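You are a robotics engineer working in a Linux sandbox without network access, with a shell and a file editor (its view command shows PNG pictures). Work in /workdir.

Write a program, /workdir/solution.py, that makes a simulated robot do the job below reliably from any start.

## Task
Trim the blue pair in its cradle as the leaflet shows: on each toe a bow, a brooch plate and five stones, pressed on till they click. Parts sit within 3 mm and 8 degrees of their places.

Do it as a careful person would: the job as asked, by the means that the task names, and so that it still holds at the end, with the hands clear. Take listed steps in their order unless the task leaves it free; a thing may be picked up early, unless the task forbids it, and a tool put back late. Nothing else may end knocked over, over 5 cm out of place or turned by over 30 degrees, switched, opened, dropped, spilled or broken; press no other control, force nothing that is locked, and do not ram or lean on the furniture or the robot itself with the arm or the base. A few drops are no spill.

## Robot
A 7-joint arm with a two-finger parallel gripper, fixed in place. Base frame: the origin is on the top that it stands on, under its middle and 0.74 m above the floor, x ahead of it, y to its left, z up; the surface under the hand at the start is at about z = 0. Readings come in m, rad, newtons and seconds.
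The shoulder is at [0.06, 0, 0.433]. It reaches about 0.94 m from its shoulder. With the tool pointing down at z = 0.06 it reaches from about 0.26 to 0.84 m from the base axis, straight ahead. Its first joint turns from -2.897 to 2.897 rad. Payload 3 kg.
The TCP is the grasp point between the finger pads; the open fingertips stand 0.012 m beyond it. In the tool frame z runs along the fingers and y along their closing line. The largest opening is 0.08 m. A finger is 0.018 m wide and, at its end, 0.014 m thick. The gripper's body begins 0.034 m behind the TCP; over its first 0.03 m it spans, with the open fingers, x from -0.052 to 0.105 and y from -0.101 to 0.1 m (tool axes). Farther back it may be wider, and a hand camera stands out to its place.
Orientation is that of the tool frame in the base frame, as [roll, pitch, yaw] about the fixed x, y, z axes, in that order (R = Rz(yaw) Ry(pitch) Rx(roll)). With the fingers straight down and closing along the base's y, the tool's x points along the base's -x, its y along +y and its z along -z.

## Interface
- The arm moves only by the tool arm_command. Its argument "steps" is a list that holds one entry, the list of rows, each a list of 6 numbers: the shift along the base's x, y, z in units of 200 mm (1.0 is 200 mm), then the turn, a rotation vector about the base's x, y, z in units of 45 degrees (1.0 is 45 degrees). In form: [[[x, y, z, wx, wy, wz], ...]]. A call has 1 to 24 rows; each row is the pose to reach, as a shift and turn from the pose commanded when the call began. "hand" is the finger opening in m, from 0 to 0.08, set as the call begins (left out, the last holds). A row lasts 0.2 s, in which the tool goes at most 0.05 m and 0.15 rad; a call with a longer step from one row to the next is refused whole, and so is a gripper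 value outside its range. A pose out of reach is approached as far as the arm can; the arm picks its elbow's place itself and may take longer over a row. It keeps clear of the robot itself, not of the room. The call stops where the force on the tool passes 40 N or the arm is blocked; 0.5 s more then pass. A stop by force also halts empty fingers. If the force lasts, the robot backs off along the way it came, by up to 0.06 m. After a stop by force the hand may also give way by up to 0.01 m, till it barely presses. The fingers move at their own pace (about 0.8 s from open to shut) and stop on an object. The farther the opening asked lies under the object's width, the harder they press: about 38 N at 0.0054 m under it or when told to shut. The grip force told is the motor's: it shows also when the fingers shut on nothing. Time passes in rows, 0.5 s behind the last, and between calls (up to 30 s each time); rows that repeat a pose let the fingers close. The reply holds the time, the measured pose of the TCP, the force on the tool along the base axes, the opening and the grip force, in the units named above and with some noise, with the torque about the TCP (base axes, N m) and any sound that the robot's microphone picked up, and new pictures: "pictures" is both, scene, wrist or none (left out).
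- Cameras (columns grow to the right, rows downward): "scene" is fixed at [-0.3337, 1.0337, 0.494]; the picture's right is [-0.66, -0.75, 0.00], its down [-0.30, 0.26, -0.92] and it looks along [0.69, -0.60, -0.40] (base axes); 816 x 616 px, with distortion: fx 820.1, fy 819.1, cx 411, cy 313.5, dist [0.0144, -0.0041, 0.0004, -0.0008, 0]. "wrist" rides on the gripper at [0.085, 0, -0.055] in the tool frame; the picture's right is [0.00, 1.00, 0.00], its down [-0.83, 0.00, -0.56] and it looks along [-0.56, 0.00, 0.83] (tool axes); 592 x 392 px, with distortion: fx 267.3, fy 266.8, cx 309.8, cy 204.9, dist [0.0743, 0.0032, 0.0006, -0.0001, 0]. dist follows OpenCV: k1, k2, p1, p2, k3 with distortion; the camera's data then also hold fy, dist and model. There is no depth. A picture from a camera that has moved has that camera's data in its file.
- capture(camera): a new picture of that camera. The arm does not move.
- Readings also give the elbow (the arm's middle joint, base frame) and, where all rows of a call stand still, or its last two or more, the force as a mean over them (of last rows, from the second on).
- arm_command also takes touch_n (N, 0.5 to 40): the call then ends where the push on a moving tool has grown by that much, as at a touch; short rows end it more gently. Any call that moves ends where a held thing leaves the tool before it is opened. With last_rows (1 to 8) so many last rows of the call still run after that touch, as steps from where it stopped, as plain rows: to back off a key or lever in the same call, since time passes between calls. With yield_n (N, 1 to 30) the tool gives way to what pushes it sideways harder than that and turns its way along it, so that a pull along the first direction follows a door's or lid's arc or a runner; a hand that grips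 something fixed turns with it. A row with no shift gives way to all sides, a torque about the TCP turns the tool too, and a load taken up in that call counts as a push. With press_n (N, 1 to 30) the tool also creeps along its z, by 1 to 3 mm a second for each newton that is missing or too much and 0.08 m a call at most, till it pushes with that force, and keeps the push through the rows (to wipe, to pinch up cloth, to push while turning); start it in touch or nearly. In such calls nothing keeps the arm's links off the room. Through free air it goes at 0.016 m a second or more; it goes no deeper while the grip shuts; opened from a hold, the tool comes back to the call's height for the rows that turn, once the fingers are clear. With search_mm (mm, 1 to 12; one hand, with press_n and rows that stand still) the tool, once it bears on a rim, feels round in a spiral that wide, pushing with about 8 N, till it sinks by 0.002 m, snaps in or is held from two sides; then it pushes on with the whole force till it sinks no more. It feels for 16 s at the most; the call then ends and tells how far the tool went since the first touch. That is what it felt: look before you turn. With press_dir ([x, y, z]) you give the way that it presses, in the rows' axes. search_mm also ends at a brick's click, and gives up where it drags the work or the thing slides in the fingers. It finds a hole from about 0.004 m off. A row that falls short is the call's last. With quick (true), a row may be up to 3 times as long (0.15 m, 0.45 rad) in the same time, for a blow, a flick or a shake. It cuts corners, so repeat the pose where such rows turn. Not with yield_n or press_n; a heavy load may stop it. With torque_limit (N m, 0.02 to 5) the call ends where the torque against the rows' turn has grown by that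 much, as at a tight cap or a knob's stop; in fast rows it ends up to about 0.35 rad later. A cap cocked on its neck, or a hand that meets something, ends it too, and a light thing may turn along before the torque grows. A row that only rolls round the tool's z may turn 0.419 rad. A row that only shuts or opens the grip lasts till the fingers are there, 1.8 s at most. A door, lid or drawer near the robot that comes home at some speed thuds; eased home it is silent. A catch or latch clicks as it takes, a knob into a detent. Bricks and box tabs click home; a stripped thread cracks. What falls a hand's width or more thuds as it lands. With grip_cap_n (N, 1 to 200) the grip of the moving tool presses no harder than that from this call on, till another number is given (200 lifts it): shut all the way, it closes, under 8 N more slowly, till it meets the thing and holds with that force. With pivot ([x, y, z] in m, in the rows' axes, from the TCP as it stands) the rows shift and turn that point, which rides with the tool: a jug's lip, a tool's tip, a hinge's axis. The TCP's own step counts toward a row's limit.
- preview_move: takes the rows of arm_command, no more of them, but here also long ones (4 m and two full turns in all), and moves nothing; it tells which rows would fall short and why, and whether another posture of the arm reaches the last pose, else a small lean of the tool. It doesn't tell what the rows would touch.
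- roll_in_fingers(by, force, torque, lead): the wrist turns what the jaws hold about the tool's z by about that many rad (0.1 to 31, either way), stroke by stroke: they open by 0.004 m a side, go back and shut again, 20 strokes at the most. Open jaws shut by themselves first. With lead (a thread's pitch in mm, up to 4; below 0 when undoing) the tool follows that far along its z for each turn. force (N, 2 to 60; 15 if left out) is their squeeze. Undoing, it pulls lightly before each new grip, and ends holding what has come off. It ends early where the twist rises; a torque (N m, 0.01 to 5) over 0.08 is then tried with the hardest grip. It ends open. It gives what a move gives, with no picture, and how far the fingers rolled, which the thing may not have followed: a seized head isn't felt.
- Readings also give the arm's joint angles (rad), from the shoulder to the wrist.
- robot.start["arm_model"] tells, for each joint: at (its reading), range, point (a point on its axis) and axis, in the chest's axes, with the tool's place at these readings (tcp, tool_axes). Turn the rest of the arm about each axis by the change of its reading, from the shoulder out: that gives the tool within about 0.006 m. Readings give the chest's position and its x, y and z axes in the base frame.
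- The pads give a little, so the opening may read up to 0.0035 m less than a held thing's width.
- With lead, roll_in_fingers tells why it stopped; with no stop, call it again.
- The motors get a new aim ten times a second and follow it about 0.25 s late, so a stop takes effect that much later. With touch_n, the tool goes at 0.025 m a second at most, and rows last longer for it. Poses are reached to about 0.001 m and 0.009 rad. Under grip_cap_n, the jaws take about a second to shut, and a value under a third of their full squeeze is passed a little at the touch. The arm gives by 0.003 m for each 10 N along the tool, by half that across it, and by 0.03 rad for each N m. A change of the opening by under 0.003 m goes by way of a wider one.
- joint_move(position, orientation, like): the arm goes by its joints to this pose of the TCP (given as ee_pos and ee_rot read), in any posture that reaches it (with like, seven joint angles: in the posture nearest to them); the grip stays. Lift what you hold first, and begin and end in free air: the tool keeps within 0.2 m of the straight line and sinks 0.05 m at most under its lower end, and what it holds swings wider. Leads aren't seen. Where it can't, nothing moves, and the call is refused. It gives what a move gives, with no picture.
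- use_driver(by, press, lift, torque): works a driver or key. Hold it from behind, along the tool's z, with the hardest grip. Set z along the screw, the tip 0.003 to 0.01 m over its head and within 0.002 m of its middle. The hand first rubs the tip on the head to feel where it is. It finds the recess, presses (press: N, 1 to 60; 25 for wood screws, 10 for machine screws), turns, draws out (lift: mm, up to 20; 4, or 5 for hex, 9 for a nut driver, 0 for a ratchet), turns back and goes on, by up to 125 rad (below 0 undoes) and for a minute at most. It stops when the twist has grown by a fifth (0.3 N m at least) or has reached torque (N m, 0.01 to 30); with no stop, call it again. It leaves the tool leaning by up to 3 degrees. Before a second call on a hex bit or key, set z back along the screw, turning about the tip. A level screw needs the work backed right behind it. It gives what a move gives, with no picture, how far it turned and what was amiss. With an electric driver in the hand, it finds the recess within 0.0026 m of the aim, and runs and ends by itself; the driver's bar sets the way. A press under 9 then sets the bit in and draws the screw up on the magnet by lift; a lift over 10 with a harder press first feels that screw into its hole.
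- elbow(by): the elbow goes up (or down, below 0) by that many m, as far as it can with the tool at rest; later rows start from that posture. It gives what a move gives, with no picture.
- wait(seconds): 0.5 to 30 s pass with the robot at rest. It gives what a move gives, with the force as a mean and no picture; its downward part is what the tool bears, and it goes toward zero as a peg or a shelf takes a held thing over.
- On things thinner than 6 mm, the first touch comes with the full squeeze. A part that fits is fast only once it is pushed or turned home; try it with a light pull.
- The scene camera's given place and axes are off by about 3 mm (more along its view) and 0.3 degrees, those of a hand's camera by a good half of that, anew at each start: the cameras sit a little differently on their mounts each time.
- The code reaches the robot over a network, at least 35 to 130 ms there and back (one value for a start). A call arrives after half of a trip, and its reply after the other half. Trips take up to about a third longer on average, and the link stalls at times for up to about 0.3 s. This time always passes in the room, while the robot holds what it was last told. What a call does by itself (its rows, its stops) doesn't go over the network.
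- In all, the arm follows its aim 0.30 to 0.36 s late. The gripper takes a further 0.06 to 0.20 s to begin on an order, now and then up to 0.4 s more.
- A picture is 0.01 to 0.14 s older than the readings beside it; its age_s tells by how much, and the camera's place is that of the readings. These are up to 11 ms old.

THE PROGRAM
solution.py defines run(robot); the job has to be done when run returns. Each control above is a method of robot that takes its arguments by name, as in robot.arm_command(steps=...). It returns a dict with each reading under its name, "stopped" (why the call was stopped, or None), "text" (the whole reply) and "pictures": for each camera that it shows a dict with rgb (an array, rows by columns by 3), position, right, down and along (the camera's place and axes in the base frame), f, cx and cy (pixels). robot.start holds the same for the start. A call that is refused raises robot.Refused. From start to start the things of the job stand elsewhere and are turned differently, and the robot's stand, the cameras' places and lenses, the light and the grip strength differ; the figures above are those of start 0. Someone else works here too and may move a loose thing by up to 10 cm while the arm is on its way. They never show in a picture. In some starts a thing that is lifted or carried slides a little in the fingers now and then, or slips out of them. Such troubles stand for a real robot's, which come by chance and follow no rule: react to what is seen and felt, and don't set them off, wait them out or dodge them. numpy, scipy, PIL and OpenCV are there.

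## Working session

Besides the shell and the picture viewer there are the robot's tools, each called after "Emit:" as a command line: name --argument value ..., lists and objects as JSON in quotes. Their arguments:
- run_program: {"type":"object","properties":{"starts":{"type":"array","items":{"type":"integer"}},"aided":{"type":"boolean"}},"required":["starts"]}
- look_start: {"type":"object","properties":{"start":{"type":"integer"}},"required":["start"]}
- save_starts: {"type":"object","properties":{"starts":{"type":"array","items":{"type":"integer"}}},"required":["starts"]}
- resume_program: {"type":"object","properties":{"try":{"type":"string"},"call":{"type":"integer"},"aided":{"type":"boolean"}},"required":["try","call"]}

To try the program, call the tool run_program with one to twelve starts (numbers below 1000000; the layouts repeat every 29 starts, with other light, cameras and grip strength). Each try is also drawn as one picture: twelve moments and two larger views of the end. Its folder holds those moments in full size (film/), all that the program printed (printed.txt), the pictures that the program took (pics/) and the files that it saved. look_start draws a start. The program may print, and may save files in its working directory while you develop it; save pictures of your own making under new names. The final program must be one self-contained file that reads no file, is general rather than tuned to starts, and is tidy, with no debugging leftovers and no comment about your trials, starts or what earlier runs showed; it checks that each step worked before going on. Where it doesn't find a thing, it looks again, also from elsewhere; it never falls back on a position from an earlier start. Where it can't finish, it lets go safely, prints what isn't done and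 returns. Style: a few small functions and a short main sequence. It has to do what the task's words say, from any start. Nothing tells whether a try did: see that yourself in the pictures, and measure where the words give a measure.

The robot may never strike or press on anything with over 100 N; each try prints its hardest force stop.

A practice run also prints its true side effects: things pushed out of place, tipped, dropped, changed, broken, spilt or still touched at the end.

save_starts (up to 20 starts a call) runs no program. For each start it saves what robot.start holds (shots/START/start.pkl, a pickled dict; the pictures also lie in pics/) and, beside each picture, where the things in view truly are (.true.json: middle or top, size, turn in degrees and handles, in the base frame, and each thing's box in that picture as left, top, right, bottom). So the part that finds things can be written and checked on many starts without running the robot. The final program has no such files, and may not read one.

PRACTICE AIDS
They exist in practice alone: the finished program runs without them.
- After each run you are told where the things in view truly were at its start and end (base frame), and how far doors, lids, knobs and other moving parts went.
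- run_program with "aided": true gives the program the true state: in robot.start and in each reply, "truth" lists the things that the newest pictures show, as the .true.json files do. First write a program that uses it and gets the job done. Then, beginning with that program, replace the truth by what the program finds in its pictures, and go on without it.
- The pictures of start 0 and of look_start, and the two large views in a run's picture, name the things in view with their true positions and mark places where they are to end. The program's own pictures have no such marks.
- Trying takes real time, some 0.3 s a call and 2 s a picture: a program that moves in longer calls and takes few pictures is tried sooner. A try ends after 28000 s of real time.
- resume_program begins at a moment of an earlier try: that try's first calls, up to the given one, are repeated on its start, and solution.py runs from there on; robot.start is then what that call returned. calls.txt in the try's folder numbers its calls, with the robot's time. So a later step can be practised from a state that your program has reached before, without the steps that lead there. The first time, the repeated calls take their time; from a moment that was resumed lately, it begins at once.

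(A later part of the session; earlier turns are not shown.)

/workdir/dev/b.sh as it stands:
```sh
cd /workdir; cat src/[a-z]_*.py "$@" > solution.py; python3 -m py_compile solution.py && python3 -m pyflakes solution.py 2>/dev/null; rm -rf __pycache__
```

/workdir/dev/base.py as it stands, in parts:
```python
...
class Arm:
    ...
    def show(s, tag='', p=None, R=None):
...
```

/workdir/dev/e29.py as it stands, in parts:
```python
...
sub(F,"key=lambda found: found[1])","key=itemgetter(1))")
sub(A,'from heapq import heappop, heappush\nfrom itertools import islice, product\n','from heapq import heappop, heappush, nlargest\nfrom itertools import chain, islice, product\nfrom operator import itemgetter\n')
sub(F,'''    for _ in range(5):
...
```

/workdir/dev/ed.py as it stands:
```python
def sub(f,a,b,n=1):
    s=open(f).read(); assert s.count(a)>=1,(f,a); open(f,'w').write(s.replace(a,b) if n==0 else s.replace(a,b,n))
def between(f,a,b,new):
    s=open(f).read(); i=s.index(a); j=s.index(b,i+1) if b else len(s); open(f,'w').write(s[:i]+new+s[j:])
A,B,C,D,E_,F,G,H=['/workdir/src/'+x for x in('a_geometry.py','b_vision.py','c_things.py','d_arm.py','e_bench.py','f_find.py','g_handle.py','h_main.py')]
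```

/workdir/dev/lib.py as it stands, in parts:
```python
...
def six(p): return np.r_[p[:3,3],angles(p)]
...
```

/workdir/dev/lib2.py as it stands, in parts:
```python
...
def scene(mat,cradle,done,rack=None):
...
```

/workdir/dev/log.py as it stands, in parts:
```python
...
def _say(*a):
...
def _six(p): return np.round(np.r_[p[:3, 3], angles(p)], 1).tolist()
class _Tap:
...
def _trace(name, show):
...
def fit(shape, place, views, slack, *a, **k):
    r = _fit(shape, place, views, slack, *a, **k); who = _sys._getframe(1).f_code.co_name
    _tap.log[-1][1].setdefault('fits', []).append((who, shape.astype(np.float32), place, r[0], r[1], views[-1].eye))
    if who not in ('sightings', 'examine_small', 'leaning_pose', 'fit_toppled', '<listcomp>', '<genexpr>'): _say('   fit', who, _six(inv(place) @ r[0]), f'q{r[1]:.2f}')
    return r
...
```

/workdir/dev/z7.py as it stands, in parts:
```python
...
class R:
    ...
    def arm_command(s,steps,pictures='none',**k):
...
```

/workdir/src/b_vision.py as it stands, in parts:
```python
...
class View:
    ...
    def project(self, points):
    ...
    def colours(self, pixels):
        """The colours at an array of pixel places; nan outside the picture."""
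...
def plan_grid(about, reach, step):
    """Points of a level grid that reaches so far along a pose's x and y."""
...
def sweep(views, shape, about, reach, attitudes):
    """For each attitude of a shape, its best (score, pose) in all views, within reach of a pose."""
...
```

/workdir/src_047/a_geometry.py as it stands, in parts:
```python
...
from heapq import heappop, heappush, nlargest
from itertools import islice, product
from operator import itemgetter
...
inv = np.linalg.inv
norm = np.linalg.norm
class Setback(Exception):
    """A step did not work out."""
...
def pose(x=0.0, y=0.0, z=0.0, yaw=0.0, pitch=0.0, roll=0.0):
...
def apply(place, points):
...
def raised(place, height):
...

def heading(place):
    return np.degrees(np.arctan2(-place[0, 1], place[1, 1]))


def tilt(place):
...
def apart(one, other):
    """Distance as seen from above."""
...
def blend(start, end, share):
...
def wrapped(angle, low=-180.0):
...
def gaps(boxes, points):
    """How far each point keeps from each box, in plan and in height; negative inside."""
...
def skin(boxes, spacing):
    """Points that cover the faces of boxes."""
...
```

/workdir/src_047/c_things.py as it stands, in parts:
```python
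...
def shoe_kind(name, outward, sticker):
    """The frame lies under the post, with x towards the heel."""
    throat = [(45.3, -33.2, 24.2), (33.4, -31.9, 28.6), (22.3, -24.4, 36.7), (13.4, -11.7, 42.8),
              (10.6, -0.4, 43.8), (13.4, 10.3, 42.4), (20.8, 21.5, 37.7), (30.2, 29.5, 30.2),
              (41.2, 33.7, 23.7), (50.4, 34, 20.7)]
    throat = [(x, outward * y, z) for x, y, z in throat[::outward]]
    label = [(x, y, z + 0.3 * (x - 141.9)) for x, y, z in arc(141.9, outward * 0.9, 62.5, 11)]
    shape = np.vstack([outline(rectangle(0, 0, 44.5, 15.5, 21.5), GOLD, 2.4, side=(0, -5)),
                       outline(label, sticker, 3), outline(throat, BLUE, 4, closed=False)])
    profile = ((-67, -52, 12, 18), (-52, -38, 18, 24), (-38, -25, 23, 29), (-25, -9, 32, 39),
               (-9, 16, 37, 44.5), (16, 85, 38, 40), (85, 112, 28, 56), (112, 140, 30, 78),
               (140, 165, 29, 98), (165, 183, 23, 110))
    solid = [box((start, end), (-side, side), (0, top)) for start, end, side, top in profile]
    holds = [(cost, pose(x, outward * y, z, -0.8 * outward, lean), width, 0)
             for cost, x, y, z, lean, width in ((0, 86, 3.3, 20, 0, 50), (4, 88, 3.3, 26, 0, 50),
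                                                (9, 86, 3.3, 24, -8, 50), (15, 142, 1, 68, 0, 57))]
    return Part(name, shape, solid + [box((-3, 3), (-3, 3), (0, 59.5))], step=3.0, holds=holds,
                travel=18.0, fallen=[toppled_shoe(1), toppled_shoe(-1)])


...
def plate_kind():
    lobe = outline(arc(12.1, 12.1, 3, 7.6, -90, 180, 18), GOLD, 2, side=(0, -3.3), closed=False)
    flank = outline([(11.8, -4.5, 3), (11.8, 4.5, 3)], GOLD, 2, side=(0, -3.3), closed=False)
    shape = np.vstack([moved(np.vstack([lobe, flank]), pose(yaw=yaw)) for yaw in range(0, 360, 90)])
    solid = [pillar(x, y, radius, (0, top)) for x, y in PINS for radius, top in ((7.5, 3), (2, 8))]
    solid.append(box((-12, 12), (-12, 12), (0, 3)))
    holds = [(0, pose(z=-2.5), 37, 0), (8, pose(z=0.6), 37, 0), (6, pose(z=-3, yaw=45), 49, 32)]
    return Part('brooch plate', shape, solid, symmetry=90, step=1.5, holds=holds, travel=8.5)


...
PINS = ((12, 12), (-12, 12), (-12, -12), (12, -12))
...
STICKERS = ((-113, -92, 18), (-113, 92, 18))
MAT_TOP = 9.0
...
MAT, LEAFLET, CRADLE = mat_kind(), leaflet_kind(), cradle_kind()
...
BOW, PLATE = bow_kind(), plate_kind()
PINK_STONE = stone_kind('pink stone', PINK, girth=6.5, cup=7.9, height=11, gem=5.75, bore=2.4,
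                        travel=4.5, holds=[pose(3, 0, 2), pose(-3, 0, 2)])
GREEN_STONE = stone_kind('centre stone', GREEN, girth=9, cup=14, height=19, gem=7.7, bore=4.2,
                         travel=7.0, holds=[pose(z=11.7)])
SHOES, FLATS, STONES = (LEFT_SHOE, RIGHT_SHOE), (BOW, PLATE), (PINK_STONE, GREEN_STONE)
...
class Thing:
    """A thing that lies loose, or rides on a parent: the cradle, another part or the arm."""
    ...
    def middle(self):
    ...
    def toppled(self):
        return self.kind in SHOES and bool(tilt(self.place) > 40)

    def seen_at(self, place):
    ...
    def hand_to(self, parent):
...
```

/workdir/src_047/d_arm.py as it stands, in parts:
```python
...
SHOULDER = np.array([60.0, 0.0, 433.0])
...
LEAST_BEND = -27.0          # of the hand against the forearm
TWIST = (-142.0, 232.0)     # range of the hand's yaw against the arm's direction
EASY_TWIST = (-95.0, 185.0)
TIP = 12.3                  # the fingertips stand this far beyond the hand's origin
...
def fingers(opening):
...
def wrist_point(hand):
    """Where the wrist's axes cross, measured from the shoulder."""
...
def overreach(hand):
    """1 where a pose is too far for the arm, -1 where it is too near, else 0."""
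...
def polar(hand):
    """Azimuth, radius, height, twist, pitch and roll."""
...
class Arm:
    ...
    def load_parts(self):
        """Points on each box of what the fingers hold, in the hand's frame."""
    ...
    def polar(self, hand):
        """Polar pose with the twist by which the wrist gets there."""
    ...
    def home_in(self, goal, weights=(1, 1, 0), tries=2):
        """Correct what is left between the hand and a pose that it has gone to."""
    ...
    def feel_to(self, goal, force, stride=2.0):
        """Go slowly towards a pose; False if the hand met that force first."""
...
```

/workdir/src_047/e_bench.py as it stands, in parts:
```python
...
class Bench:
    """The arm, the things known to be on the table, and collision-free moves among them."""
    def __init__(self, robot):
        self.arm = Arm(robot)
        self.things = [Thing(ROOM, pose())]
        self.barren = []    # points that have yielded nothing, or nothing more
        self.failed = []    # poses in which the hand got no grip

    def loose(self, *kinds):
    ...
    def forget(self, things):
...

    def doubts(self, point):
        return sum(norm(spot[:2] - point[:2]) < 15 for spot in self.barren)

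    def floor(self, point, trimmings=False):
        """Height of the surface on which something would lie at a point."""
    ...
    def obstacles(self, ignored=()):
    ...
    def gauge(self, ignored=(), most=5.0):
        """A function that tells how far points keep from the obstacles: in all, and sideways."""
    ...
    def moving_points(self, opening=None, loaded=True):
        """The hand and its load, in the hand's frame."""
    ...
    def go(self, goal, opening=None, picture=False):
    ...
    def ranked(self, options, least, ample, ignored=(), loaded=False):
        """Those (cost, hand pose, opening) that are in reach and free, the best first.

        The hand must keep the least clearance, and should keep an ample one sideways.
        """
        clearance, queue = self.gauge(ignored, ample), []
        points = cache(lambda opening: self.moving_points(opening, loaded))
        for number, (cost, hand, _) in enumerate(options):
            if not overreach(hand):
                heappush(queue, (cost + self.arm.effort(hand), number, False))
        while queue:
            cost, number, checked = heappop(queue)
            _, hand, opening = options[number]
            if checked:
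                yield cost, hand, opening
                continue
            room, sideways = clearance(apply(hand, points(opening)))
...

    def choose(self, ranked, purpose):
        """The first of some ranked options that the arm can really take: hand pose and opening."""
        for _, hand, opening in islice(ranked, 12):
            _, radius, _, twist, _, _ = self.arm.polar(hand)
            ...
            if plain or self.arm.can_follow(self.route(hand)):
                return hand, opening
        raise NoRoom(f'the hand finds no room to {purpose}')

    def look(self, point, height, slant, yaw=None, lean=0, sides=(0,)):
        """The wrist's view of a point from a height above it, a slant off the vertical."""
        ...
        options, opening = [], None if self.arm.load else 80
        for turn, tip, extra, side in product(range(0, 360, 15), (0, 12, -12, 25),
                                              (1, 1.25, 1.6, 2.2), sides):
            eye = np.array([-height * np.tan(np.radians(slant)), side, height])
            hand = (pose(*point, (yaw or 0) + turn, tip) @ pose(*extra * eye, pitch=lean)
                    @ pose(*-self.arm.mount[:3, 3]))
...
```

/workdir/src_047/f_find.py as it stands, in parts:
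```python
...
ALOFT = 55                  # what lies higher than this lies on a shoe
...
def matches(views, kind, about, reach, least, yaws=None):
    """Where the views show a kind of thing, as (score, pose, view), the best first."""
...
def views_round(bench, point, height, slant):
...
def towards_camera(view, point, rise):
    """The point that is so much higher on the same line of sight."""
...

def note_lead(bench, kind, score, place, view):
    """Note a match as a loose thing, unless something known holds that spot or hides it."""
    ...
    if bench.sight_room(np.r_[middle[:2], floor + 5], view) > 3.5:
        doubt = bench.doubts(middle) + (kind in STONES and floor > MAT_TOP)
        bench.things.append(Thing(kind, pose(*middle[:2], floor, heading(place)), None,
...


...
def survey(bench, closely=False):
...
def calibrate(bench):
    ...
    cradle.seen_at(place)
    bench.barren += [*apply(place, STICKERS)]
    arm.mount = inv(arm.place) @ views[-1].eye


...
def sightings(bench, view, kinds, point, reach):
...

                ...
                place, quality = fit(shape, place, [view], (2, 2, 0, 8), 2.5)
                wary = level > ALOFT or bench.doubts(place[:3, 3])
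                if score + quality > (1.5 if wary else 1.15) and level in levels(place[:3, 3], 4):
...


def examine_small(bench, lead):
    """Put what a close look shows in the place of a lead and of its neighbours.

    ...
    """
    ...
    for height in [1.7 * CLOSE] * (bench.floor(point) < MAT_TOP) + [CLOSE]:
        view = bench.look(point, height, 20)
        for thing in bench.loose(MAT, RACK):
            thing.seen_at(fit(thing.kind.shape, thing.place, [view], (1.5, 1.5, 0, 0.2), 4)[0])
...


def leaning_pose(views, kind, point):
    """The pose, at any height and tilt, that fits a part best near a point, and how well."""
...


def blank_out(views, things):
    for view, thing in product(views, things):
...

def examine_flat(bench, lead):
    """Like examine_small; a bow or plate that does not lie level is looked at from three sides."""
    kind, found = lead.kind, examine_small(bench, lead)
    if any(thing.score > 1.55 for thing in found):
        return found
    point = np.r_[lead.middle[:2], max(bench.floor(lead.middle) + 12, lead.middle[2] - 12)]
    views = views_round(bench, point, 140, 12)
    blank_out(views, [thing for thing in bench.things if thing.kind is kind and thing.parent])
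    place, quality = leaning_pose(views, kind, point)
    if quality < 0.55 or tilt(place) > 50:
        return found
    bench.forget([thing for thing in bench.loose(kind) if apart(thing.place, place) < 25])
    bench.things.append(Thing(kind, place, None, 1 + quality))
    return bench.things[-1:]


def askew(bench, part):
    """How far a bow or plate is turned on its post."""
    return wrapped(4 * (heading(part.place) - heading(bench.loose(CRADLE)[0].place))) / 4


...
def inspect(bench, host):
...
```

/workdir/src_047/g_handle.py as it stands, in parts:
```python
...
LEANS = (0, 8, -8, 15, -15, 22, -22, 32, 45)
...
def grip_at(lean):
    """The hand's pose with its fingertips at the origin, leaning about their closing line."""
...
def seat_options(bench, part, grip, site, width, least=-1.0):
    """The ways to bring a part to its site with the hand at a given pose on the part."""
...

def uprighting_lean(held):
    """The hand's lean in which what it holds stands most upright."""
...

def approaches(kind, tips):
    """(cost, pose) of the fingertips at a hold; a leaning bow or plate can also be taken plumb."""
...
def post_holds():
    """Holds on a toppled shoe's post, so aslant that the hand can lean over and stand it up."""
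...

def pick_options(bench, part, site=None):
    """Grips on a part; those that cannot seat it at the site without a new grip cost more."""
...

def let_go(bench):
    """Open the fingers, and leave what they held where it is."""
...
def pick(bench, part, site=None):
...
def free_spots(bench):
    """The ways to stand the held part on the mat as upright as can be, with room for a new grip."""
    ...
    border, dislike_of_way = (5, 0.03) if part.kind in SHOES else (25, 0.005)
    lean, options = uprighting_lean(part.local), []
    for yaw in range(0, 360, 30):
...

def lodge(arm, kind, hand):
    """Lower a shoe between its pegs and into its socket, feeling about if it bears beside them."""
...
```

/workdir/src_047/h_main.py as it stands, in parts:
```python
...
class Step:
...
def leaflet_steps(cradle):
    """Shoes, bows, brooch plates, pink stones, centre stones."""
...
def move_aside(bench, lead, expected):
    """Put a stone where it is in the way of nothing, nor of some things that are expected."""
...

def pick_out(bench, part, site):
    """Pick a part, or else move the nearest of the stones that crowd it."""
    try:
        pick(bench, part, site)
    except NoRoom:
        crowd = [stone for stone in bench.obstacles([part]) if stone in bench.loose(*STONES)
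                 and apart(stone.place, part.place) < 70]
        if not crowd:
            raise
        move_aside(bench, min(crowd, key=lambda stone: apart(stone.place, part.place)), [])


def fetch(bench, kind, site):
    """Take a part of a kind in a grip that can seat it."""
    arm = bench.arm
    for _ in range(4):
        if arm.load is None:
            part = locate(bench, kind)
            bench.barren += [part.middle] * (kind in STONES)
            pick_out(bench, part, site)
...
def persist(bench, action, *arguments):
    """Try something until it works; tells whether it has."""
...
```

```bash
cd /workdir && python3 - <<'EOF'
exec(open('dev/ed.py').read())
# things
sub(C,"""    holds = [(0, pose(z=-2.5), 37, 0), (8, pose(z=0.6), 37, 0), (6, pose(z=-3, yaw=45), 49, 32)]
""","""    holds = [(0, pose(z=-2.5), 37, 0), (8, pose(z=0.6), 37, 0), (6, pose(z=-3, yaw=45), 49, 32),
             (30, pose(12, 0, 4.2), 28, 0)]
""")
sub(C,"""        return self.kind in SHOES and bool(tilt(self.place) > 40)
""","""        return bool(tilt(self.place) > (20 if self.kind in STONES else 45))
""")
# bench
sub(E_,"""        self.barren = []    # points that have yielded nothing, or nothing more
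""","""        self.barren = []    # points at which a close look showed nothing
        self.decoys = []    # points at which something else may pass for a stone
""")
sub(E_,"""    def doubts(self, point):
        return sum(norm(spot[:2] - point[:2]) < 15 for spot in self.barren)

""","")
sub(E_,"""        \"\"\"The first of some ranked options that the arm can really take: hand pose and opening.\"\"\"
        for _, hand, opening in islice(ranked, 12):""","""        \"\"\"Of some ranked (cost, hand pose, detail), the first that the arm can really take.\"\"\"
        for _, hand, detail in islice(ranked, 12):""")
sub(E_,"""                return hand, opening
""","""                return hand, detail
""")
sub(E_,"def look(self, point, height, slant, yaw=None, lean=0, sides=(0,)):","def look(self, point, height, slant, yaw=None, lean=0):")
sub(E_,"""        for turn, tip, extra, side in product(range(0, 360, 15), (0, 12, -12, 25),
                                              (1, 1.25, 1.6, 2.2), sides):
            eye = np.array([-height * np.tan(np.radians(slant)), side, height])
""","""        for turn, tip, extra in product(range(0, 360, 15), (0, 12, -12, 25), (1, 1.25, 1.6, 2.2)):
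            eye = np.array([-height * np.tan(np.radians(slant)), 0, height])
""")
# finding
sub(F,"def note_lead(bench,",'''def visits(points, point):
    return sum(norm(spot[:2] - point[:2]) < 15 for spot in points)


def note_lead(bench,''')
sub(F,"doubt = bench.doubts(middle) + (kind","doubt = visits(bench.barren + bench.decoys, middle) + (kind")
sub(F,"wary = level > ALOFT or bench.doubts(place[:3, 3])","wary = level > ALOFT or visits(bench.decoys, place[:3, 3])")
sub(F,"bench.barren += [*apply(place, STICKERS)]","bench.decoys += [*apply(place, STICKERS)]")
sub(F,"def examine_small(bench, lead):",'''def open_side(bench, point):
    """The yaw for a look at a point that is partly hidden; another after each fruitless look."""
    clearance = bench.gauge(bench.loose(*FLATS, *STONES), 15)
    ray = np.outer(np.arange(20, 90, 4), (-0.36, 0, 1))
    rooms = {yaw: clearance(apply(pose(*point, yaw), ray))[0] for yaw in range(0, 360, 45)}
    if min(rooms.values()) > 10:
        return None
    return sorted(rooms, key=rooms.get, reverse=True)[visits(bench.barren, point) % 4]


def examine_small(bench, lead):''')
sub(F,"view = bench.look(point, height, 20)\n","view = bench.look(point, height, 20, open_side(bench, point))\n")
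between(F,"def leaning_pose(","def blank_out(",'''def leaning_guesses(views, kind, ground):
    """Poses near a point in which a bow or plate may lie on something."""
    return [pose(*towards_camera(view, place[:3, 3], rise), heading(place), pitch, roll)
            for _, place, view in matches(views, kind, raised(ground, 12), (80, 80), 0.25)[:5]
            for rise in (-10, 0, 10, 20)
            for pitch, roll in ((0, 0), (30, 0), (-30, 0), (0, 30), (0, -30))]


def edgewise_guesses(views, kind, ground):
    """Poses near a point in which a bow or plate may stand on its edge."""
    attitudes = [pose(yaw=yaw, pitch=pitch) @ pose(kind.shape[:, 0].min())
                 for pitch, period in ((90, 180), (60, 360)) for yaw in range(0, period, 10)]
    found = sweep(views, kind.shape, ground, (75, 75), attitudes)
    return [place for _, place in nlargest(10, found, key=itemgetter(0))]


def best_fit(views, kind, guesses):
    fits = [(pose(), 0)] + [fit(kind.shape, guess, views, (5, 5, 5, 8, 12, 12), 7)
                            for guess in guesses]
    return max((fit(kind.shape, place, views, (3, 3, 3, 5, 8, 8), 4)
                for place, _ in nlargest(8, fits, key=itemgetter(1))), key=itemgetter(1))


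def face_is_right(views, kind, place):
    """Whether a pose has the part's top on the right side: a plate's is where its pins show."""
    if kind is BOW:
        return tilt(place) < 90
    votes = 0
    for view in views:
        eye = apply(inv(place), view.eye[:3, 3])
        lobes = [plan_grid(place @ pose(x, y, 3 * (eye[2] > 0)), (2.5, 2.5), 0.5) for x, y in PINS]
        grey = view.colours(view.project(np.reshape(lobes, (4, -1, 3)))).mean(-1)
        speckled = np.sign(np.median(grey.std(1) / grey.mean(1)) - 0.09)
        votes += np.nan_to_num(speckled) * (eye[2] / norm(eye)) ** 3
    return votes >= 0


def lies_plainly(bench, part):
    """Whether the latest picture shows a bow or plate level, face up and propped on nothing."""
    floors = map(bench.floor, apply(part.place, part.kind.shape[::4, :3]))
    return (part.score > 1.55 and max(floors) < part.place[2, 3] + 1
            and face_is_right([bench.arm.view()], part.kind, part.place))


''')
between(F,"def examine_flat(","def askew(",'''def examine_flat(bench, lead):
    """Like examine_small; a bow or plate that does not lie plainly is looked at from all round."""
    kind, found = lead.kind, examine_small(bench, lead)
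    if found and lies_plainly(bench, found[0]):
        return found
    ground = pose(*lead.middle[:2], max(bench.floor(lead.middle), lead.middle[2] - 24))
    for guesses, slant, steepest in ((leaning_guesses, 12, 50), (edgewise_guesses, 35, 180)):
        views = views_round(bench, ground[:3, 3] + (0, 0, 12), 152 - slant, slant)
        blank_out(views, [thing for thing in bench.things if thing.kind is kind and thing.parent])
        place, quality = best_fit(views, kind, guesses(views, kind, ground))
        if quality > 0.55 and tilt(place) < steepest:
            if not face_is_right(views, kind, place):
                place = place @ pose(z=kind.shape[0, 2], pitch=180)
            bench.forget([thing for thing in bench.loose(kind) if apart(thing.place, place) < 25])
            bench.things.append(Thing(kind, place, None, 1 + quality))
            return bench.things[-1:]
    return found


''')
# handling
between(G,"def uprighting_lean(","def approaches(",'''def uprighting_lean(kind, held):
    """The hand's lean in which what it holds is most upright, or at least will fall face up."""
    lean = wrapped(np.degrees(np.arctan2(-held[0, 2], held[2, 2])), -168)
    return np.clip(lean, -22, np.clip(lean - 70, 45, 80) if kind is PLATE else 45)


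''')
between(G,"def pick_options(","def let_go(",'''def fallen_stone_holds(bench, stone):
    """(cost, fingertips, width) of holds on a stone that has fallen over, best across its axis."""
    kind, place = stone.kind, stone.place
    lowest = max(apply(place, skin(kind.solid, 3))[:, 2].min(), bench.floor(stone.middle))
    along = pose(*stone.middle[:2], lowest + 1.8, np.degrees(np.arctan2(place[1, 2], place[0, 2])))
    return [(1 + 40 * bool(yaw % 180 and tilt(place) < 135), along @ pose(yaw=yaw) @ pose(x),
             kind.holds[0][2]) for yaw, x in product(range(0, 360, 15), (0, 3, -3))]


def fallen_flat_holds(part):
    """The same for a bow or plate on its edge or its face; it should hang down once turned."""
    holds, (length, width) = [], part.kind.shape[:, :2].max(0)
    for turn, yaw in product(part.kind.turns, (90, -90)):
        line = part.place @ turn @ pose(0.6 * length, 0, 1.5, 90)
        tips = pose(*raised(line, -5)[:3, 3], heading(line) + yaw)
        if abs(line[2, 0]) < 0.35:
            holds.append((20 + apply(inv(tips), part.middle) @ (-1, 0, 1), tips, 2 * width - 1))
    return holds


def righting_grips(bench, part):
    """(cost, hand pose, width) of grips on a fallen part, by how well they let it be righted."""
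    holds = fallen_stone_holds(bench, part) if part.kind in STONES else fallen_flat_holds(part)
    for (cost, tips, width), lean in product(holds, LEANS):
        hand = tips @ grip_at(lean)
        held = inv(hand) @ part.place
        yield cost + tilt(pose(pitch=uprighting_lean(part.kind, held)) @ held) / 2, hand, width


def plain_grips(bench, part, site):
    """The same for a part's own holds; those that cannot seat it at the site cost more."""
    kind = part.kind
    holds = post_holds() if part.toppled else list(kind.holds)
    if kind in STONES:
        holds += [(1, pose(x, 0, 1.8), *holds[0][2:]) for x in (0, 3, -3)]
    for (cost, tips, width, steepest), lean in product(holds, LEANS):
        if abs(lean) > steepest:
            continue
        grip = grip_at(lean)
        if site is not None:
            cost += next(seat_options(bench, part, tips @ grip, site, width, 0.3), [20])[0]
        for turn in kind.turns:
            for extra, there in approaches(kind, part.place @ turn @ tips):
                yield cost + extra, there @ grip, width


def pick_options(bench, part, site=None):
    """(cost, hand pose, opening) of the ways to grip a part; one that has failed costs more."""
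    fallen, options = part.toppled and part.kind not in SHOES, []
    grips = righting_grips(bench, part) if fallen else plain_grips(bench, part, site)
    for cost, hand, width in grips:
        failures = sum(np.abs((hand - other)[:3] * (15, 15, 15, 1)).max() < 2.5
                       for other in bench.failed)
        options += [(cost + tilt(hand) / 5 + 4 * failures + haste, hand, min(width + slack, 80))
                    for slack, haste in ((15, 0), (7, 2))]
    return options


''')
sub(G,"lean, options = uprighting_lean(part.local), []","lean, options = uprighting_lean(part.kind, part.local), []")
sub(G,"def lodge(arm,",'''def strokes(bench, part):
    """(cost, first pose, last pose) of pushes with the shut fingers that end in the open."""
    points, ample = apply(part.place, skin(part.kind.solid, 3)), 45
    clearance = bench.gauge([part], ample)
    for yaw, length in product(range(0, 360, 10), (30, 50, 75, 100)):
        way = pose(*part.middle[:2], points[:, 2].max(), heading(bench.loose(CRADLE)[0].place) + yaw)
        rear, goal = apply(inv(way), points)[:, 0].min(), apply(way, (length, 0, 0))
        room = clearance(goal + np.outer(range(0, 50, 5), (0, 0, 1)))[1]
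        cost = length / 10 + ample - room + 20 * (bench.floor(goal) < MAT_TOP)
        for side, depth, turn in product((0, 4, -4, 8, -8), (4, 7, 11), (0, 90, 180, 270)):
            first, last = (way @ pose(rear - (15 if turn % 180 else 9) + x, side, TIP - depth, turn)
                           for x in (-5, length))
            yield cost + abs(side) / 2 - depth / 2, first, last


def free_strokes(bench, part):
    clearance, points = bench.gauge([part], 3), bench.moving_points(2)
    for cost, first, last in sorted(strokes(bench, part), key=itemgetter(0)):
        path = chain([first, raised(first, 25)], (blend(last, first, k / 6) for k in range(6)))
        if all(not overreach(hand) and clearance(apply(hand, points))[0] > 1 for hand in path):
            yield cost, first, last


def nudge_out(bench, part):
    """Push a small part from where the hand cannot grip it."""
    arm = bench.arm
    first, last = bench.choose(free_strokes(bench, part), f'get at the {part.kind.name}')
    bench.go(raised(first, 70), 2)
    arm.home_in(raised(first, 70))
    if not (arm.feel_to(first, 3, stride=4) and arm.feel_to(last, 5, stride=4)):
        raise Setback(f'the fingers met something as they pushed the {part.kind.name}')
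    arm.rise(70)
    part.local = pose(*(last - first)[:2, 3]) @ part.local


def lodge(arm,''')
sub(A,"from itertools import islice, product","from itertools import chain, islice, product")
between(H,"def pick_out(","def fetch(",'''def pick_out(bench, part, site):
    """Pick a part; or else move the nearest of the stones that crowd it, or push it clear."""
    try:
        pick(bench, part, site)
    except NoRoom:
        crowd = [stone for stone in bench.obstacles([part]) if stone in bench.loose(*STONES)
                 and apart(stone.place, part.place) < 70]
        if crowd:
            move_aside(bench, min(crowd, key=lambda stone: apart(stone.place, part.place)), [])
        elif part.kind in SHOES:
            raise
        else:
            nudge_out(bench, part)


''')
sub(H,"bench.barren += [part.middle] * (kind in STONES)","bench.decoys += [part.middle] * (kind in STONES)")
EOF
grep -n "doubts\|sides=\|leaning_pose\|\.toppled" src/*.py
sed -i "s/'leaning_pose'/'best_fit'/" dev/log.py
cat >> dev/log.py <<'EOF'
_trace('best_fit', lambda r, v, k, g: (np.round(r[0][:3, 3], 1).tolist(), 'tilt', round(tilt(r[0])), f'q{r[1]:.2f}')); _trace('face_is_right', lambda r, v, k, p: None if r and len(v) == 1 else (bool(r), len(v))); _trace('nudge_out', lambda r, b, p: _six(b.arm.place))
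EOF
cat > dev/resume2.py <<'EOF'


# ---- dev: begin from a resumed moment, just after a part has slipped out
def run(robot):
    global _out, _tap
    _out = open('out.txt', 'w'); _tap = _Tap(robot)
    globals()['print'] = lambda *a: _say('PRINT', *a)
    try: _resumed(_tap)
    finally: _pk.dump(_tap.log, open('tap.pkl', 'wb'))
def _resumed(robot):
    t, at = robot.start['t'], 1000 * np.array(robot.start['ee_pos']); _say('at', t, at, robot.start['stopped'])
    done, more = (15, 1) if t > 550 else (4, 1) if t > 300 else (5, 1)
    robot.arm_command(steps=[[[0, 0, 0.2 * k, 0, 0, 0] for k in (1, 2, 3)]], hand=0.08)
    r = robot.arm_command(steps=[[[0] * 6]], pictures='both'); robot.start = r
    bench, cradle = Bench(robot), Step('cradle', CRADLE); steps = leaflet_steps(cradle)
    stock, cal = take_stock, calibrate
    def stock2(b, v):
        if cradle.part is not b.loose(CRADLE)[0]:
            cradle.part = b.loose(CRADLE)[0]
            for s in steps[:done]: s.part = Thing(s.kind, s.slot, s.host.part); b.things.append(s.part)
        stock(b, v)
    globals()['take_stock'] = stock2; globals()['ATTEMPTS'] = 4
    bench.arm.start = pose(*at)
    if not persist(bench, explore): return
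    for s in steps[2:min(done, 6)]: inspect(bench, s.part)
    bench.things.append(Thing(steps[done].kind, pose(*at[:2], bench.floor(at, True))))
    survey(bench)
    for _ in range(more): _sys.stdout.write(str(persist(bench, do_step, steps)) + '\n')
    persist(bench, retire)
EOF
cat > dev/c4.py <<'EOF'
exec(open('/workdir/dev/lib2.py').read())
b,steps=scene(pose(346,224),pose(375,220,9),15)
for kind,P in ((GREEN_STONE,pose(309,206,27,68)),(PINK_STONE,pose(330,208,27,10)),(PINK_STONE,pose(400,225,27,10))):
    st=Thing(kind,P@kind.fallen[0][2]); b.things.append(st); t=time.time()
    print([(round(c),six(h)) for c,h,o in islice(b.ranked(pick_options(b,st),0.3,5,ignored=[st]),1)],time.time()-t)
    print([(round(c),six(f),six(l)) for c,f,l in islice(free_strokes(b,st),1)],time.time()-t); b.forget([st])
for P in (pose(400,500,17,20,180),pose(400,500,28.7,20,90)):
  for kind in FLATS[P[2,3]<20:]:
    st=Thing(kind,P); b.things.append(st)
    c,h,o=next(b.ranked(pick_options(b,st),0.3,5,ignored=[st])); print(kind.name,c,six(h),o)
    b.arm.place=b.arm.aim=h; st.hand_to(b.arm); b.arm.load=st; b.arm.width=38
    c,h,o=next(free_spots(b)); print('  down',six(h),polar(h),tilt(h@st.local),apply(h,np.vstack(b.arm.load_parts()))[:,2].min()); b.arm.load=None; b.forget([st])
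EOF
python3 dev/c4.py; sh dev/b.sh dev/log.py dev/resume2.py; awk 'length>100' src/*.py
```

```text
src/f_find.py:339:    yaw = np.degrees(np.arctan2(-place[1, 2], -place[0, 2])) if shoe.toppled else heading(place)
src/f_find.py:365:    views, fitter = shoe_views(bench, lead), fit_toppled if lead.toppled else fit_shoe
src/f_find.py:375:    if len(floors) == 1 and not lead.toppled:
src/g_handle.py:80:    holds = post_holds() if part.toppled else list(kind.holds)
src/g_handle.py:96:    fallen, options = part.toppled and part.kind not in SHOES, []
src/g_handle.py:164:    in_sight = kind in SHOES and not part.toppled
[] 1.5216121673583984
[(38, array([276.4, 210.5,  53.3, 100. ,   0. ,   0. ]), array([310.8, 216.6,  53.3, 100. ,   0. ,   0. ]))] 4.914606332778931
[] 1.679638147354126
[] 14.22766900062561
[] 1.7010979652404785
[] 12.94638466835022
        way = pose(*part.middle[:2], points[:, 2].max(), heading(bench.loose(CRADLE)[0].place) + yaw)Traceback (most recent call last):
  File "/workdir/dev/c4.py", line 8, in <module>
    for kind in FLATS[P[2,3]<20:]:
                ~~~~~^^^^^^^^^^^^
TypeError: slice indices must be integers or None or have an __index__ method
```

```bash
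cd /workdir && python3 - <<'EOF'
exec(open('dev/ed.py').read())
between(G,"def strokes(","def free_strokes(",'''def ways_out(bench, part):
    """(cost, yaw, length) of the straight ways that would bring a part into the open."""
    clearance, cradle = bench.gauge([part], 40), bench.loose(CRADLE)[0]
    for yaw in heading(cradle.place) + np.arange(0, 360, 5):
        for length in range(30, 160, 15):
            way = apply(pose(*part.middle, yaw), np.outer(range(0, length + 1, 5), (1, 0, 0)))
            if clearance(way[-1] + np.outer(range(0, 50, 5), (0, 0, 1)))[1] > 30:
                squeeze = max(0, part.kind.radius - clearance(way)[1])
                yield length / 10 + squeeze + 20 * (bench.floor(way[-1]) < MAT_TOP), yaw, length
                break


def strokes(bench, part):
    """(cost, first pose, last pose) of pushes along those ways with the shut fingers."""
    points = apply(part.place, skin(part.kind.solid, 3))
    attitudes = [(0, 0), (180, 0), *product((90, -90), (0, 7, -7))]
    for cost, yaw, length in ways_out(bench, part):
        way = pose(*part.middle[:2], points[:, 2].max(), yaw)
        rear = apply(inv(way), points)[:, 0].min()
        for side, depth, (turn, roll) in product((0, 4, -4, 8, -8), (3, 6, 10), attitudes):
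            hand = pose(rear - (15 if turn % 180 else 9), side, TIP - depth, turn, roll=roll)
            yield (cost + (abs(side) + abs(roll) - depth) / 2,
                   way @ pose(-5) @ hand, way @ pose(length) @ hand)


''')
EOF
python3 - <<'EOF'
s=open('/workdir/dev/c4.py').read()
s=s.replace("FLATS[P[2,3]<20:]","FLATS[int(P[2,3]<20):]").replace("(PINK_STONE,pose(400,225,27,10))","(PINK_STONE,pose(400,225,27,10)),(PINK_STONE,pose(305,206,27,10)),(PINK_STONE,pose(320,212,27,10)),(GREEN_STONE,pose(350,210,27,10))")
open('/workdir/dev/c4.py','w').write(s)
EOF
python3 dev/c4.py; sh dev/b.sh dev/log.py dev/resume2.py; awk 'length>100' src/*.py
```

```text
[] 1.4717845916748047
[] 9.059742450714111
[] 1.5037901401519775
[] 9.519648313522339
[] 1.5492041110992432
[] 8.094476699829102
[] 1.4778952598571777
[] 9.55220341682434
[] 1.5523107051849365
[] 10.105799436569214
[] 1.6176652908325195
[(12, array([383.4, 218.4,  51.3,  90. ,   0. ,   0. ]), array([273.4, 218.4,  51.3,  90. ,   0. ,   0. ]))] 2.398280382156372
brooch plate 55.65094936072167 [389.4 496.1  25.3  20.  -22.    0. ] 53.238175297439916
  down [296.5 403.3  82.7  60.   80.   -0. ] [ 59.6 467.5  82.7   0.4  80.   -0. ] 78.00000000000001 54.68717725131318
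bow 52.84497432367761 [401.4 500.5  44.5 139.8   0.    0. ] 80
  down [294.7 402.8  56.3  60.   45.    0. ] [ 59.8 466.2  56.3   0.2  45.    0. ] 69.43860346012035 12.0
brooch plate 49.37036559878636 [401.4 500.5  47.8 139.8   0.    0. ] 53.238175297439916
  down [296.1 404.5  48.9  60.   45.    0. ] [ 59.7 468.4  48.9   0.3  45.    0. ] 69.43860346012035 12.0
```

```bash
cd /workdir && sed -n 51,62p src/a_geometry.py && python3 - <<'EOF'
exec(open('dev/ed.py').read())
sub(G,"""    for turn, yaw in product(part.kind.turns, (90, -90)):
        line = part.place @ turn @ pose(0.6 * length, 0, 1.5, 90)
        tips = pose(*raised(line, -5)[:3, 3], heading(line) + yaw)
        if abs(line[2, 0]) < 0.35:
""","""    for turn, yaw in product(part.kind.turns, (90, -90)):
        line = part.place @ turn @ pose(0.6 * length, 0, 1.5)
        tips = pose(*raised(line, -5)[:3, 3], direction(line[:3, 1]) + yaw)
        if abs(line[2, 1]) < 0.35:
""")
sub(A,"def heading(place):",'''def direction(vector):
    return np.degrees(np.arctan2(vector[1], vector[0]))


def heading(place):''')
sub(G,"np.degrees(np.arctan2(place[1, 2], place[0, 2]))","direction(place[:3, 2])")
sub(F,"np.degrees(np.arctan2(-place[1, 2], -place[0, 2]))","direction(-place[:3, 2])")
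sub(E_,"            if not overreach(hand):\n","            if not overreach(hand) and (SHOULDER + wrist_point(hand))[2] > LOWEST_WRIST:\n")
sub(D,"TWIST = (-142.0","LOWEST_WRIST = 90.0         # above the table\nTWIST = (-142.0")
EOF
cat > dev/c5.py <<'EOF'
exec(open('/workdir/dev/lib2.py').read())
b,steps=scene(pose(346,224),pose(375,220,9),15)
pts=b.moving_points(2)
for x in (338,325,310,290):
  for roll in (0,7,-7):
    h=pose(x,214,54.3,90,roll=roll); P=apply(h,pts); o=[]
    for t in b.things:
        pl,hh=gaps(t.kind.solid,apply(inv(t.place),P)); g=np.maximum(pl,hh)
        if g.min()<1: i,j=np.unravel_index(g.argmin(),g.shape); o.append((t.kind.name,int(j),round(float(g.min()),1),pts[i].round().tolist()))
    print(x,roll,overreach(h),o)
EOF
python3 dev/c5.py
```

```text
def angles(place):
    """Yaw, pitch and roll."""
    return Rotation.from_matrix(place[:3, :3]).as_euler('ZYX', degrees=True)


def heading(place):
    return np.degrees(np.arctan2(-place[0, 1], place[1, 1]))


def tilt(place):
    return np.degrees(np.arccos(np.clip(place[2, 2], -1, 1)))

338 0 0 [('left shoe', 7, -3.1, [-23.0, -102.0, 33.0])]
338 7 0 [('left shoe', 7, -3.1, [-23.0, -102.0, 48.0])]
338 -7 0 [('left shoe', 7, -3.0, [-23.0, -102.0, 33.0])]
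325 0 0 []
325 7 0 [('left shoe', 7, -3.0, [-23.0, -102.0, 48.0])]
325 -7 0 []
310 0 0 []
310 7 0 [('left shoe', 6, -0.9, [-23.0, -102.0, 33.0])]
310 -7 0 []
290 0 0 []
290 7 0 []
290 -7 0 []
```

```bash
cd /workdir && python3 - <<'EOF'
exec(open('dev/ed.py').read())
sub(G,"for turn, yaw in product(part.kind.turns, (90, -90)):\n        line","for turn, yaw in product(part.kind.turns, (0, 180)):\n        line")
sub(G,"direction(line[:3, 1]) + yaw","heading(line) + yaw")
sub(C,"""(85, 112, 28, 56), (112, 140, 30, 78),
               (140, 165, 29, 98), (165, 183, 23, 110))""","""(85, 112, 28, 56), (112, 126, 30, 66),
               (126, 140, 30, 78), (140, 165, 29, 98), (165, 183, 23, 110))""")
sub(G,"attitudes = [(0, 0), (180, 0), *product((90, -90), (0, 7, -7))]","attitudes = [(0, 0), (180, 0), *product((86, 94, -86, -94), (0, 7, -7))]")
EOF
python3 dev/c4.py; sh dev/b.sh dev/log.py dev/resume2.py; awk 'length>100' src/*.py
```

```text
[] 1.5899667739868164
[(8, array([341.4, 219.1,  51.3,  91. ,   0. ,   0. ]), array([261.8, 212.1,  51.3,  91. ,   0. ,   0. ]))] 3.5644729137420654
[] 1.7480790615081787
[] 18.41236186027527
[] 1.8644139766693115
[] 14.328936576843262
[] 1.6913321018218994
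[] 19.27580499649048
[] 1.8716206550598145
[] 19.74025821685791
[] 1.890125036239624
[(11, array([383.4, 214.4,  54.3,  94. ,   0. ,   0. ]), array([273.4, 214.4,  54.3,  94. ,   0. ,   0. ]))] 3.072122097015381
brooch plate 55.65094936072167 [389.4 496.1  25.3  20.  -22.    0. ] 53.238175297439916
  down [296.5 403.3  82.7  60.   80.   -0. ] [ 59.6 467.5  82.7   0.4  80.   -0. ] 78.00000000000001 54.68717725131318
bow 35.28223987137641 [ 400.9  500.3   47.  -160.   -22.    -0. ] 80
  down [249.2 428.8  27.1  30.   45.   -0. ] [ 66.2 468.7  27.1 -36.2  45.   -0. ] 23.000000000000025 13.526107010301669
brooch plate 31.61189839325564 [ 400.9  500.3   50.2 -160.   -22.    -0. ] 53.238175297439916
  down [300.2 409.7  28.8  60.   45.    0. ] [ 59.6 475.   28.8   0.4  45.    0. ] 23.000000000000025 12.0
```

Emit:
resume_program --try "048_start458" --call 145

```text
start 458: the program ran to its end; ended at 506 s after 112 calls; force stops 0; side effects: none; picture: runs/049_start458/film.png
truly, at the start (base frame, m): shoe cradle middle [0.459, -0.056, 0.027], turned 38.0 degrees; blue left shoe middle [0.223, -0.293, 0.063], turned 41.0 degrees; blue right shoe middle [0.331, -0.19, 0.063], turned 45.0 degrees; white bow middle [0.643, 0.318, 0.024], turned -135.0 degrees; gold brooch plate middle [0.745, 0.217, 0.025], turned -135.0 degrees; white bow middle [0.692, 0.27, 0.024], turned -135.0 degrees; gold brooch plate middle [0.797, 0.165, 0.025], turned -135.0 degrees; pink stone middle [0.704, 0.141, 0.015], turned -161.0 degrees; pink stone middle [0.806, 0.093, 0.015], turned -38.0 degrees; pink stone middle [0.709, 0.091, 0.015], turned 153.0 degrees; pink stone middle [0.693, -0.016, 0.015], turned 115.0 degrees; green centre stone middle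 [0.638, -0.01, 0.018], turned 124.0 degrees; pink stone middle [0.631, 0.076, 0.015], turned -88.0 degrees; pink stone middle [0.711, 0.008, 0.015], turned 174.0 degrees; pink stone middle [0.563, 0.262, 0.015], turned 124.0 degrees; pink stone middle [0.477, 0.245, 0.015], turned 52.0 degrees
truly, at the end (base frame, m): shoe cradle middle [0.459, -0.056, 0.027], turned 38.0 degrees; blue left shoe middle [0.505, -0.023, 0.081], turned -142.0 degrees; blue right shoe middle [0.417, -0.092, 0.081], turned -142.0 degrees; white bow middle [0.54, -0.067, 0.075], turned -142.0 degrees; gold brooch plate middle [0.541, -0.067, 0.082], turned -52.0 degrees; white bow middle [0.452, -0.136, 0.075], turned -142.0 degrees; gold brooch plate middle [0.453, -0.136, 0.082], turned 128.0 degrees; pink stone middle [0.704, 0.141, 0.015], turned -161.0 degrees; pink stone middle [0.806, 0.093, 0.015], turned -38.0 degrees; pink stone middle [0.709, 0.091, 0.015], turned 153.0 degrees; pink stone middle [0.693, -0.016, 0.015], turned 115.0 degrees; green centre stone middle [0.638, -0.01, 0.018], turned 124.0 degrees; pink stone middle [0.631, 0.076, 0.015], turned -87.0 degrees; pink stone middle [0.711, 0.008, 0.015], turned 174.0 degrees; pink stone middle [0.563, 0.262, 0.015], turned 124.0 degrees; pink stone middle [0.477, 0.245, 0.015], turned 53.0 degrees
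True
```

```bash
cd /workdir; grep -v "   fit \|take_stock" runs/049_start458/out.txt | cut -c1-170 | tail -22
```

```text
[49 377]     joint_move [-1.016, -0.211, 0.866, 2.517, 0.23, 0.777, -0.958] [-0.157, -0.143, 0.003, 2.522, -0.002, 0.761, -0.784]
[63 408] sightings [] 
[69 420] best_fit ([758.2, 96.9, 35.3], 'tilt', 72, 'q0.30') 
[76 439] best_fit ([762.2, 97.0, 30.6], 'tilt', 90, 'q0.72') 
[76 439] face_is_right (True, 3) 
[76 439] locate ('brooch plate', [762.2, 97.0, 30.6, 66.0, 89.1, -71.4]) (5s)
[83 455] pick ([-21.0, -0.1, 1.5, -179.1, 67.7, -0.0], 'w', 38.1, 'polar', [8.0, 709.0, 77.0, -50.0, -22.0, 0.0], 'grip', 38.3) 
[87 464]     . stopped in row 10: the force on the tool changed by as much as was ask [] z 26.5 F [0.5, -0.3, -0.1] w 0.0381
[89 467] set_down [583.8, 110.1, 67.3, -14.9, 45.3, -0.1] (2s)
[91 470] sightings [('brooc', [565.3, 116.2, 11.6], 0, 1.83)] 
[91 470] locate ('brooch plate', [565.3, 116.2, 9.0, 75.0, 0.0, 0.0]) 
[97 480] pick ([0.5, 0.0, 13.2, 0.0, 0.2, 0.0], 'w', 36.4, 'polar', [13.0, 518.0, 47.0, 62.0, 0.0, -0.0], 'grip', 38.1) 
[100 486]     . stopped in row 5: the force on the tool changed by as much as was aske [] z 99.2 F [0.8, 0.9, 0.6] w 0.0364
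[102 489]     . stopped in row 4: the force on the tool changed by as much as was aske [] z 98.8 F [-0.5, -0.7, -0.2] w 0.0364
[104 492]     . stopped in row 3: the force on the tool changed by as much as was aske [] z 99.6 F [-0.1, -0.2, -0.2] w 0.0364
[106 494]     . stopped in row 3: the force on the tool changed by as much as was aske [] z 100.1 F [-0.5, -0.6, -0.2] w 0.0364
[107 496]     .  [] z 99.2 F [-1.8, -2.6, 4.0] w 0.0364
[108 499]     . stopped in row 6: it sank and bears again, or is held from two sides;  ['the tool went since the first touch: [-0.0006, 0.0003, -0.0082]'] z 90.9 F [-1.4,
[109 500] seat ([452.4, -136.1, 78.0, 128.1, 0.0, 0.0], 'hand', [453.0, -136.0, 90.9, 38.2, 0.3, 0.0], 'twist', 56) 
[110 502] verify_trimming [0.2, -1.5, 6.0, -89.9, 0.0, 0.0] 
[110 502] do_step DONE 6 brooch plate on the right shoe (8s)
[112 506]     joint_move [-0.337, -0.143, 0.003, 2.525, -0.007, 0.757, -0.778] [-0.335, -0.141, 0.002, 2.519, 0.005, 0.764, -0.789]
```

Emit:
resume_program --try "048_start464" --call 191

```text
start 464: the program ran to its end; ended at 519 s after 88 calls; force stops 0; side effects: none; picture: runs/050_start464/film.png
truly, at the start (base frame, m): shoe cradle middle [0.375, 0.32, 0.027], turned -90.0 degrees; blue left shoe middle [0.413, -0.08, 0.063], turned -99.0 degrees; blue right shoe middle [0.466, 0.128, 0.061], turned 78.0 degrees; white bow middle [0.23, 0.68, 0.024], turned -90.0 degrees; gold brooch plate middle [0.373, 0.68, 0.025], turned -90.0 degrees; white bow middle [0.298, 0.68, 0.024], turned -90.0 degrees; gold brooch plate middle [0.447, 0.68, 0.025], turned -90.0 degrees; pink stone middle [0.232, 0.753, 0.015], turned 139.0 degrees; pink stone middle [0.458, 0.474, 0.015], turned -8.0 degrees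; pink stone middle [0.187, 0.569, 0.015], turned 10.0 degrees; pink stone middle [0.243, 0.514, 0.015], turned 94.0 degrees; green centre stone middle [0.46, 0.565, 0.018], turned 128.0 degrees; pink stone middle [0.437, 0.614, 0.015], turned 60.0 degrees; pink stone middle [0.203, 0.762, 0.015], turned -1.0 degrees; pink stone middle [0.172, 0.701, 0.015], turned 135.0 degrees; pink stone middle [0.334, 0.464, 0.015], turned -113.0 degrees
truly, at the end (base frame, m): shoe cradle middle [0.375, 0.32, 0.027], turned -90.0 degrees; blue left shoe middle [0.373, 0.265, 0.081], turned 90.0 degrees; blue right shoe middle [0.374, 0.376, 0.081], turned 90.0 degrees; white bow middle [0.316, 0.264, 0.075], turned -90.0 degrees; gold brooch plate middle [0.338, 0.643, 0.015], turned -80.0 degrees; white bow middle [0.317, 0.376, 0.075], turned -90.0 degrees; gold brooch plate middle [0.447, 0.68, 0.025], turned -90.0 degrees; pink stone middle [0.232, 0.753, 0.015], turned 139.0 degrees; pink stone middle [0.458, 0.474, 0.015], turned -8.0 degrees; pink stone middle [0.187, 0.569, 0.015], turned 10.0 degrees; pink stone middle [0.243, 0.514, 0.015], turned 94.0 degrees; green centre stone middle [0.46, 0.565, 0.018], turned 128.0 degrees; pink stone middle [0.437, 0.614, 0.015], turned 60.0 degrees; pink stone middle [0.203, 0.762, 0.015], turned -1.0 degrees; pink stone middle [0.172, 0.701, 0.015], turned 135.0 degrees; pink stone middle [0.334, 0.464, 0.015], turned -113.0 degrees
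```

Emit:
resume_program --try "048_start457" --call 366

```text
start 457: the program ran to its end; ended at 789 s after 85 calls; force stops 0; side effects: none; picture: runs/051_start457/film.png
truly, at the start (base frame, m): shoe cradle middle [0.375, 0.22, 0.027], turned -90.0 degrees; blue left shoe middle [0.369, -0.115, 0.063], turned 90.0 degrees; blue right shoe middle [0.368, 0.0, 0.063], turned 90.0 degrees; white bow middle [0.23, 0.58, 0.024], turned -90.0 degrees; gold brooch plate middle [0.373, 0.58, 0.025], turned -90.0 degrees; white bow middle [0.298, 0.58, 0.024], turned -90.0 degrees; gold brooch plate middle [0.447, 0.58, 0.025], turned -90.0 degrees; pink stone middle [0.157, 0.514, 0.015], turned 128.0 degrees; pink stone middle [0.456, 0.418, 0.015], turned 130.0 degrees; pink stone middle [0.428, 0.64, 0.015], turned 129.0 degrees; pink stone middle [0.516, 0.5, 0.015], turned -1.0 degrees; green centre stone middle [0.283, 0.067, 0.018], turned -15.0 degrees; pink stone middle [0.519, 0.369, 0.015], turned -27.0 degrees; pink stone middle [0.16, 0.415, 0.015], turned -179.0 degrees; pink stone middle [0.241, 0.657, 0.015], turned -131.0 degrees; pink stone middle [0.359, 0.426, 0.015], turned 64.0 degrees
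truly, at the end (base frame, m): shoe cradle middle [0.375, 0.22, 0.027], turned -90.0 degrees; blue left shoe middle [0.373, 0.164, 0.081], turned 90.0 degrees; blue right shoe middle [0.372, 0.275, 0.081], turned 90.0 degrees; white bow middle [0.316, 0.164, 0.075], turned -89.0 degrees; gold brooch plate middle [0.317, 0.163, 0.082], turned 180.0 degrees; white bow middle [0.316, 0.276, 0.075], turned -91.0 degrees; gold brooch plate middle [0.316, 0.276, 0.082], turned 179.0 degrees; pink stone middle [0.305, 0.175, 0.087], turned 173.0 degrees; pink stone middle [0.304, 0.264, 0.087], turned 112.0 degrees; pink stone middle [0.329, 0.288, 0.087], turned 30.0 degrees; green centre stone middle [0.309, 0.205, 0.036], turned -21.0 degrees; pink stone middle [0.328, 0.264, 0.087], turned -91.0 degrees; pink stone middle [0.305, 0.151, 0.087], turned 137.0 degrees; pink stone middle [0.305, 0.288, 0.087], turned 152.0 degrees; pink stone middle [0.329, 0.175, 0.087], turned 33.0 degrees; green centre stone middle [0.317, 0.163, 0.09], turned -38.0 degrees
```

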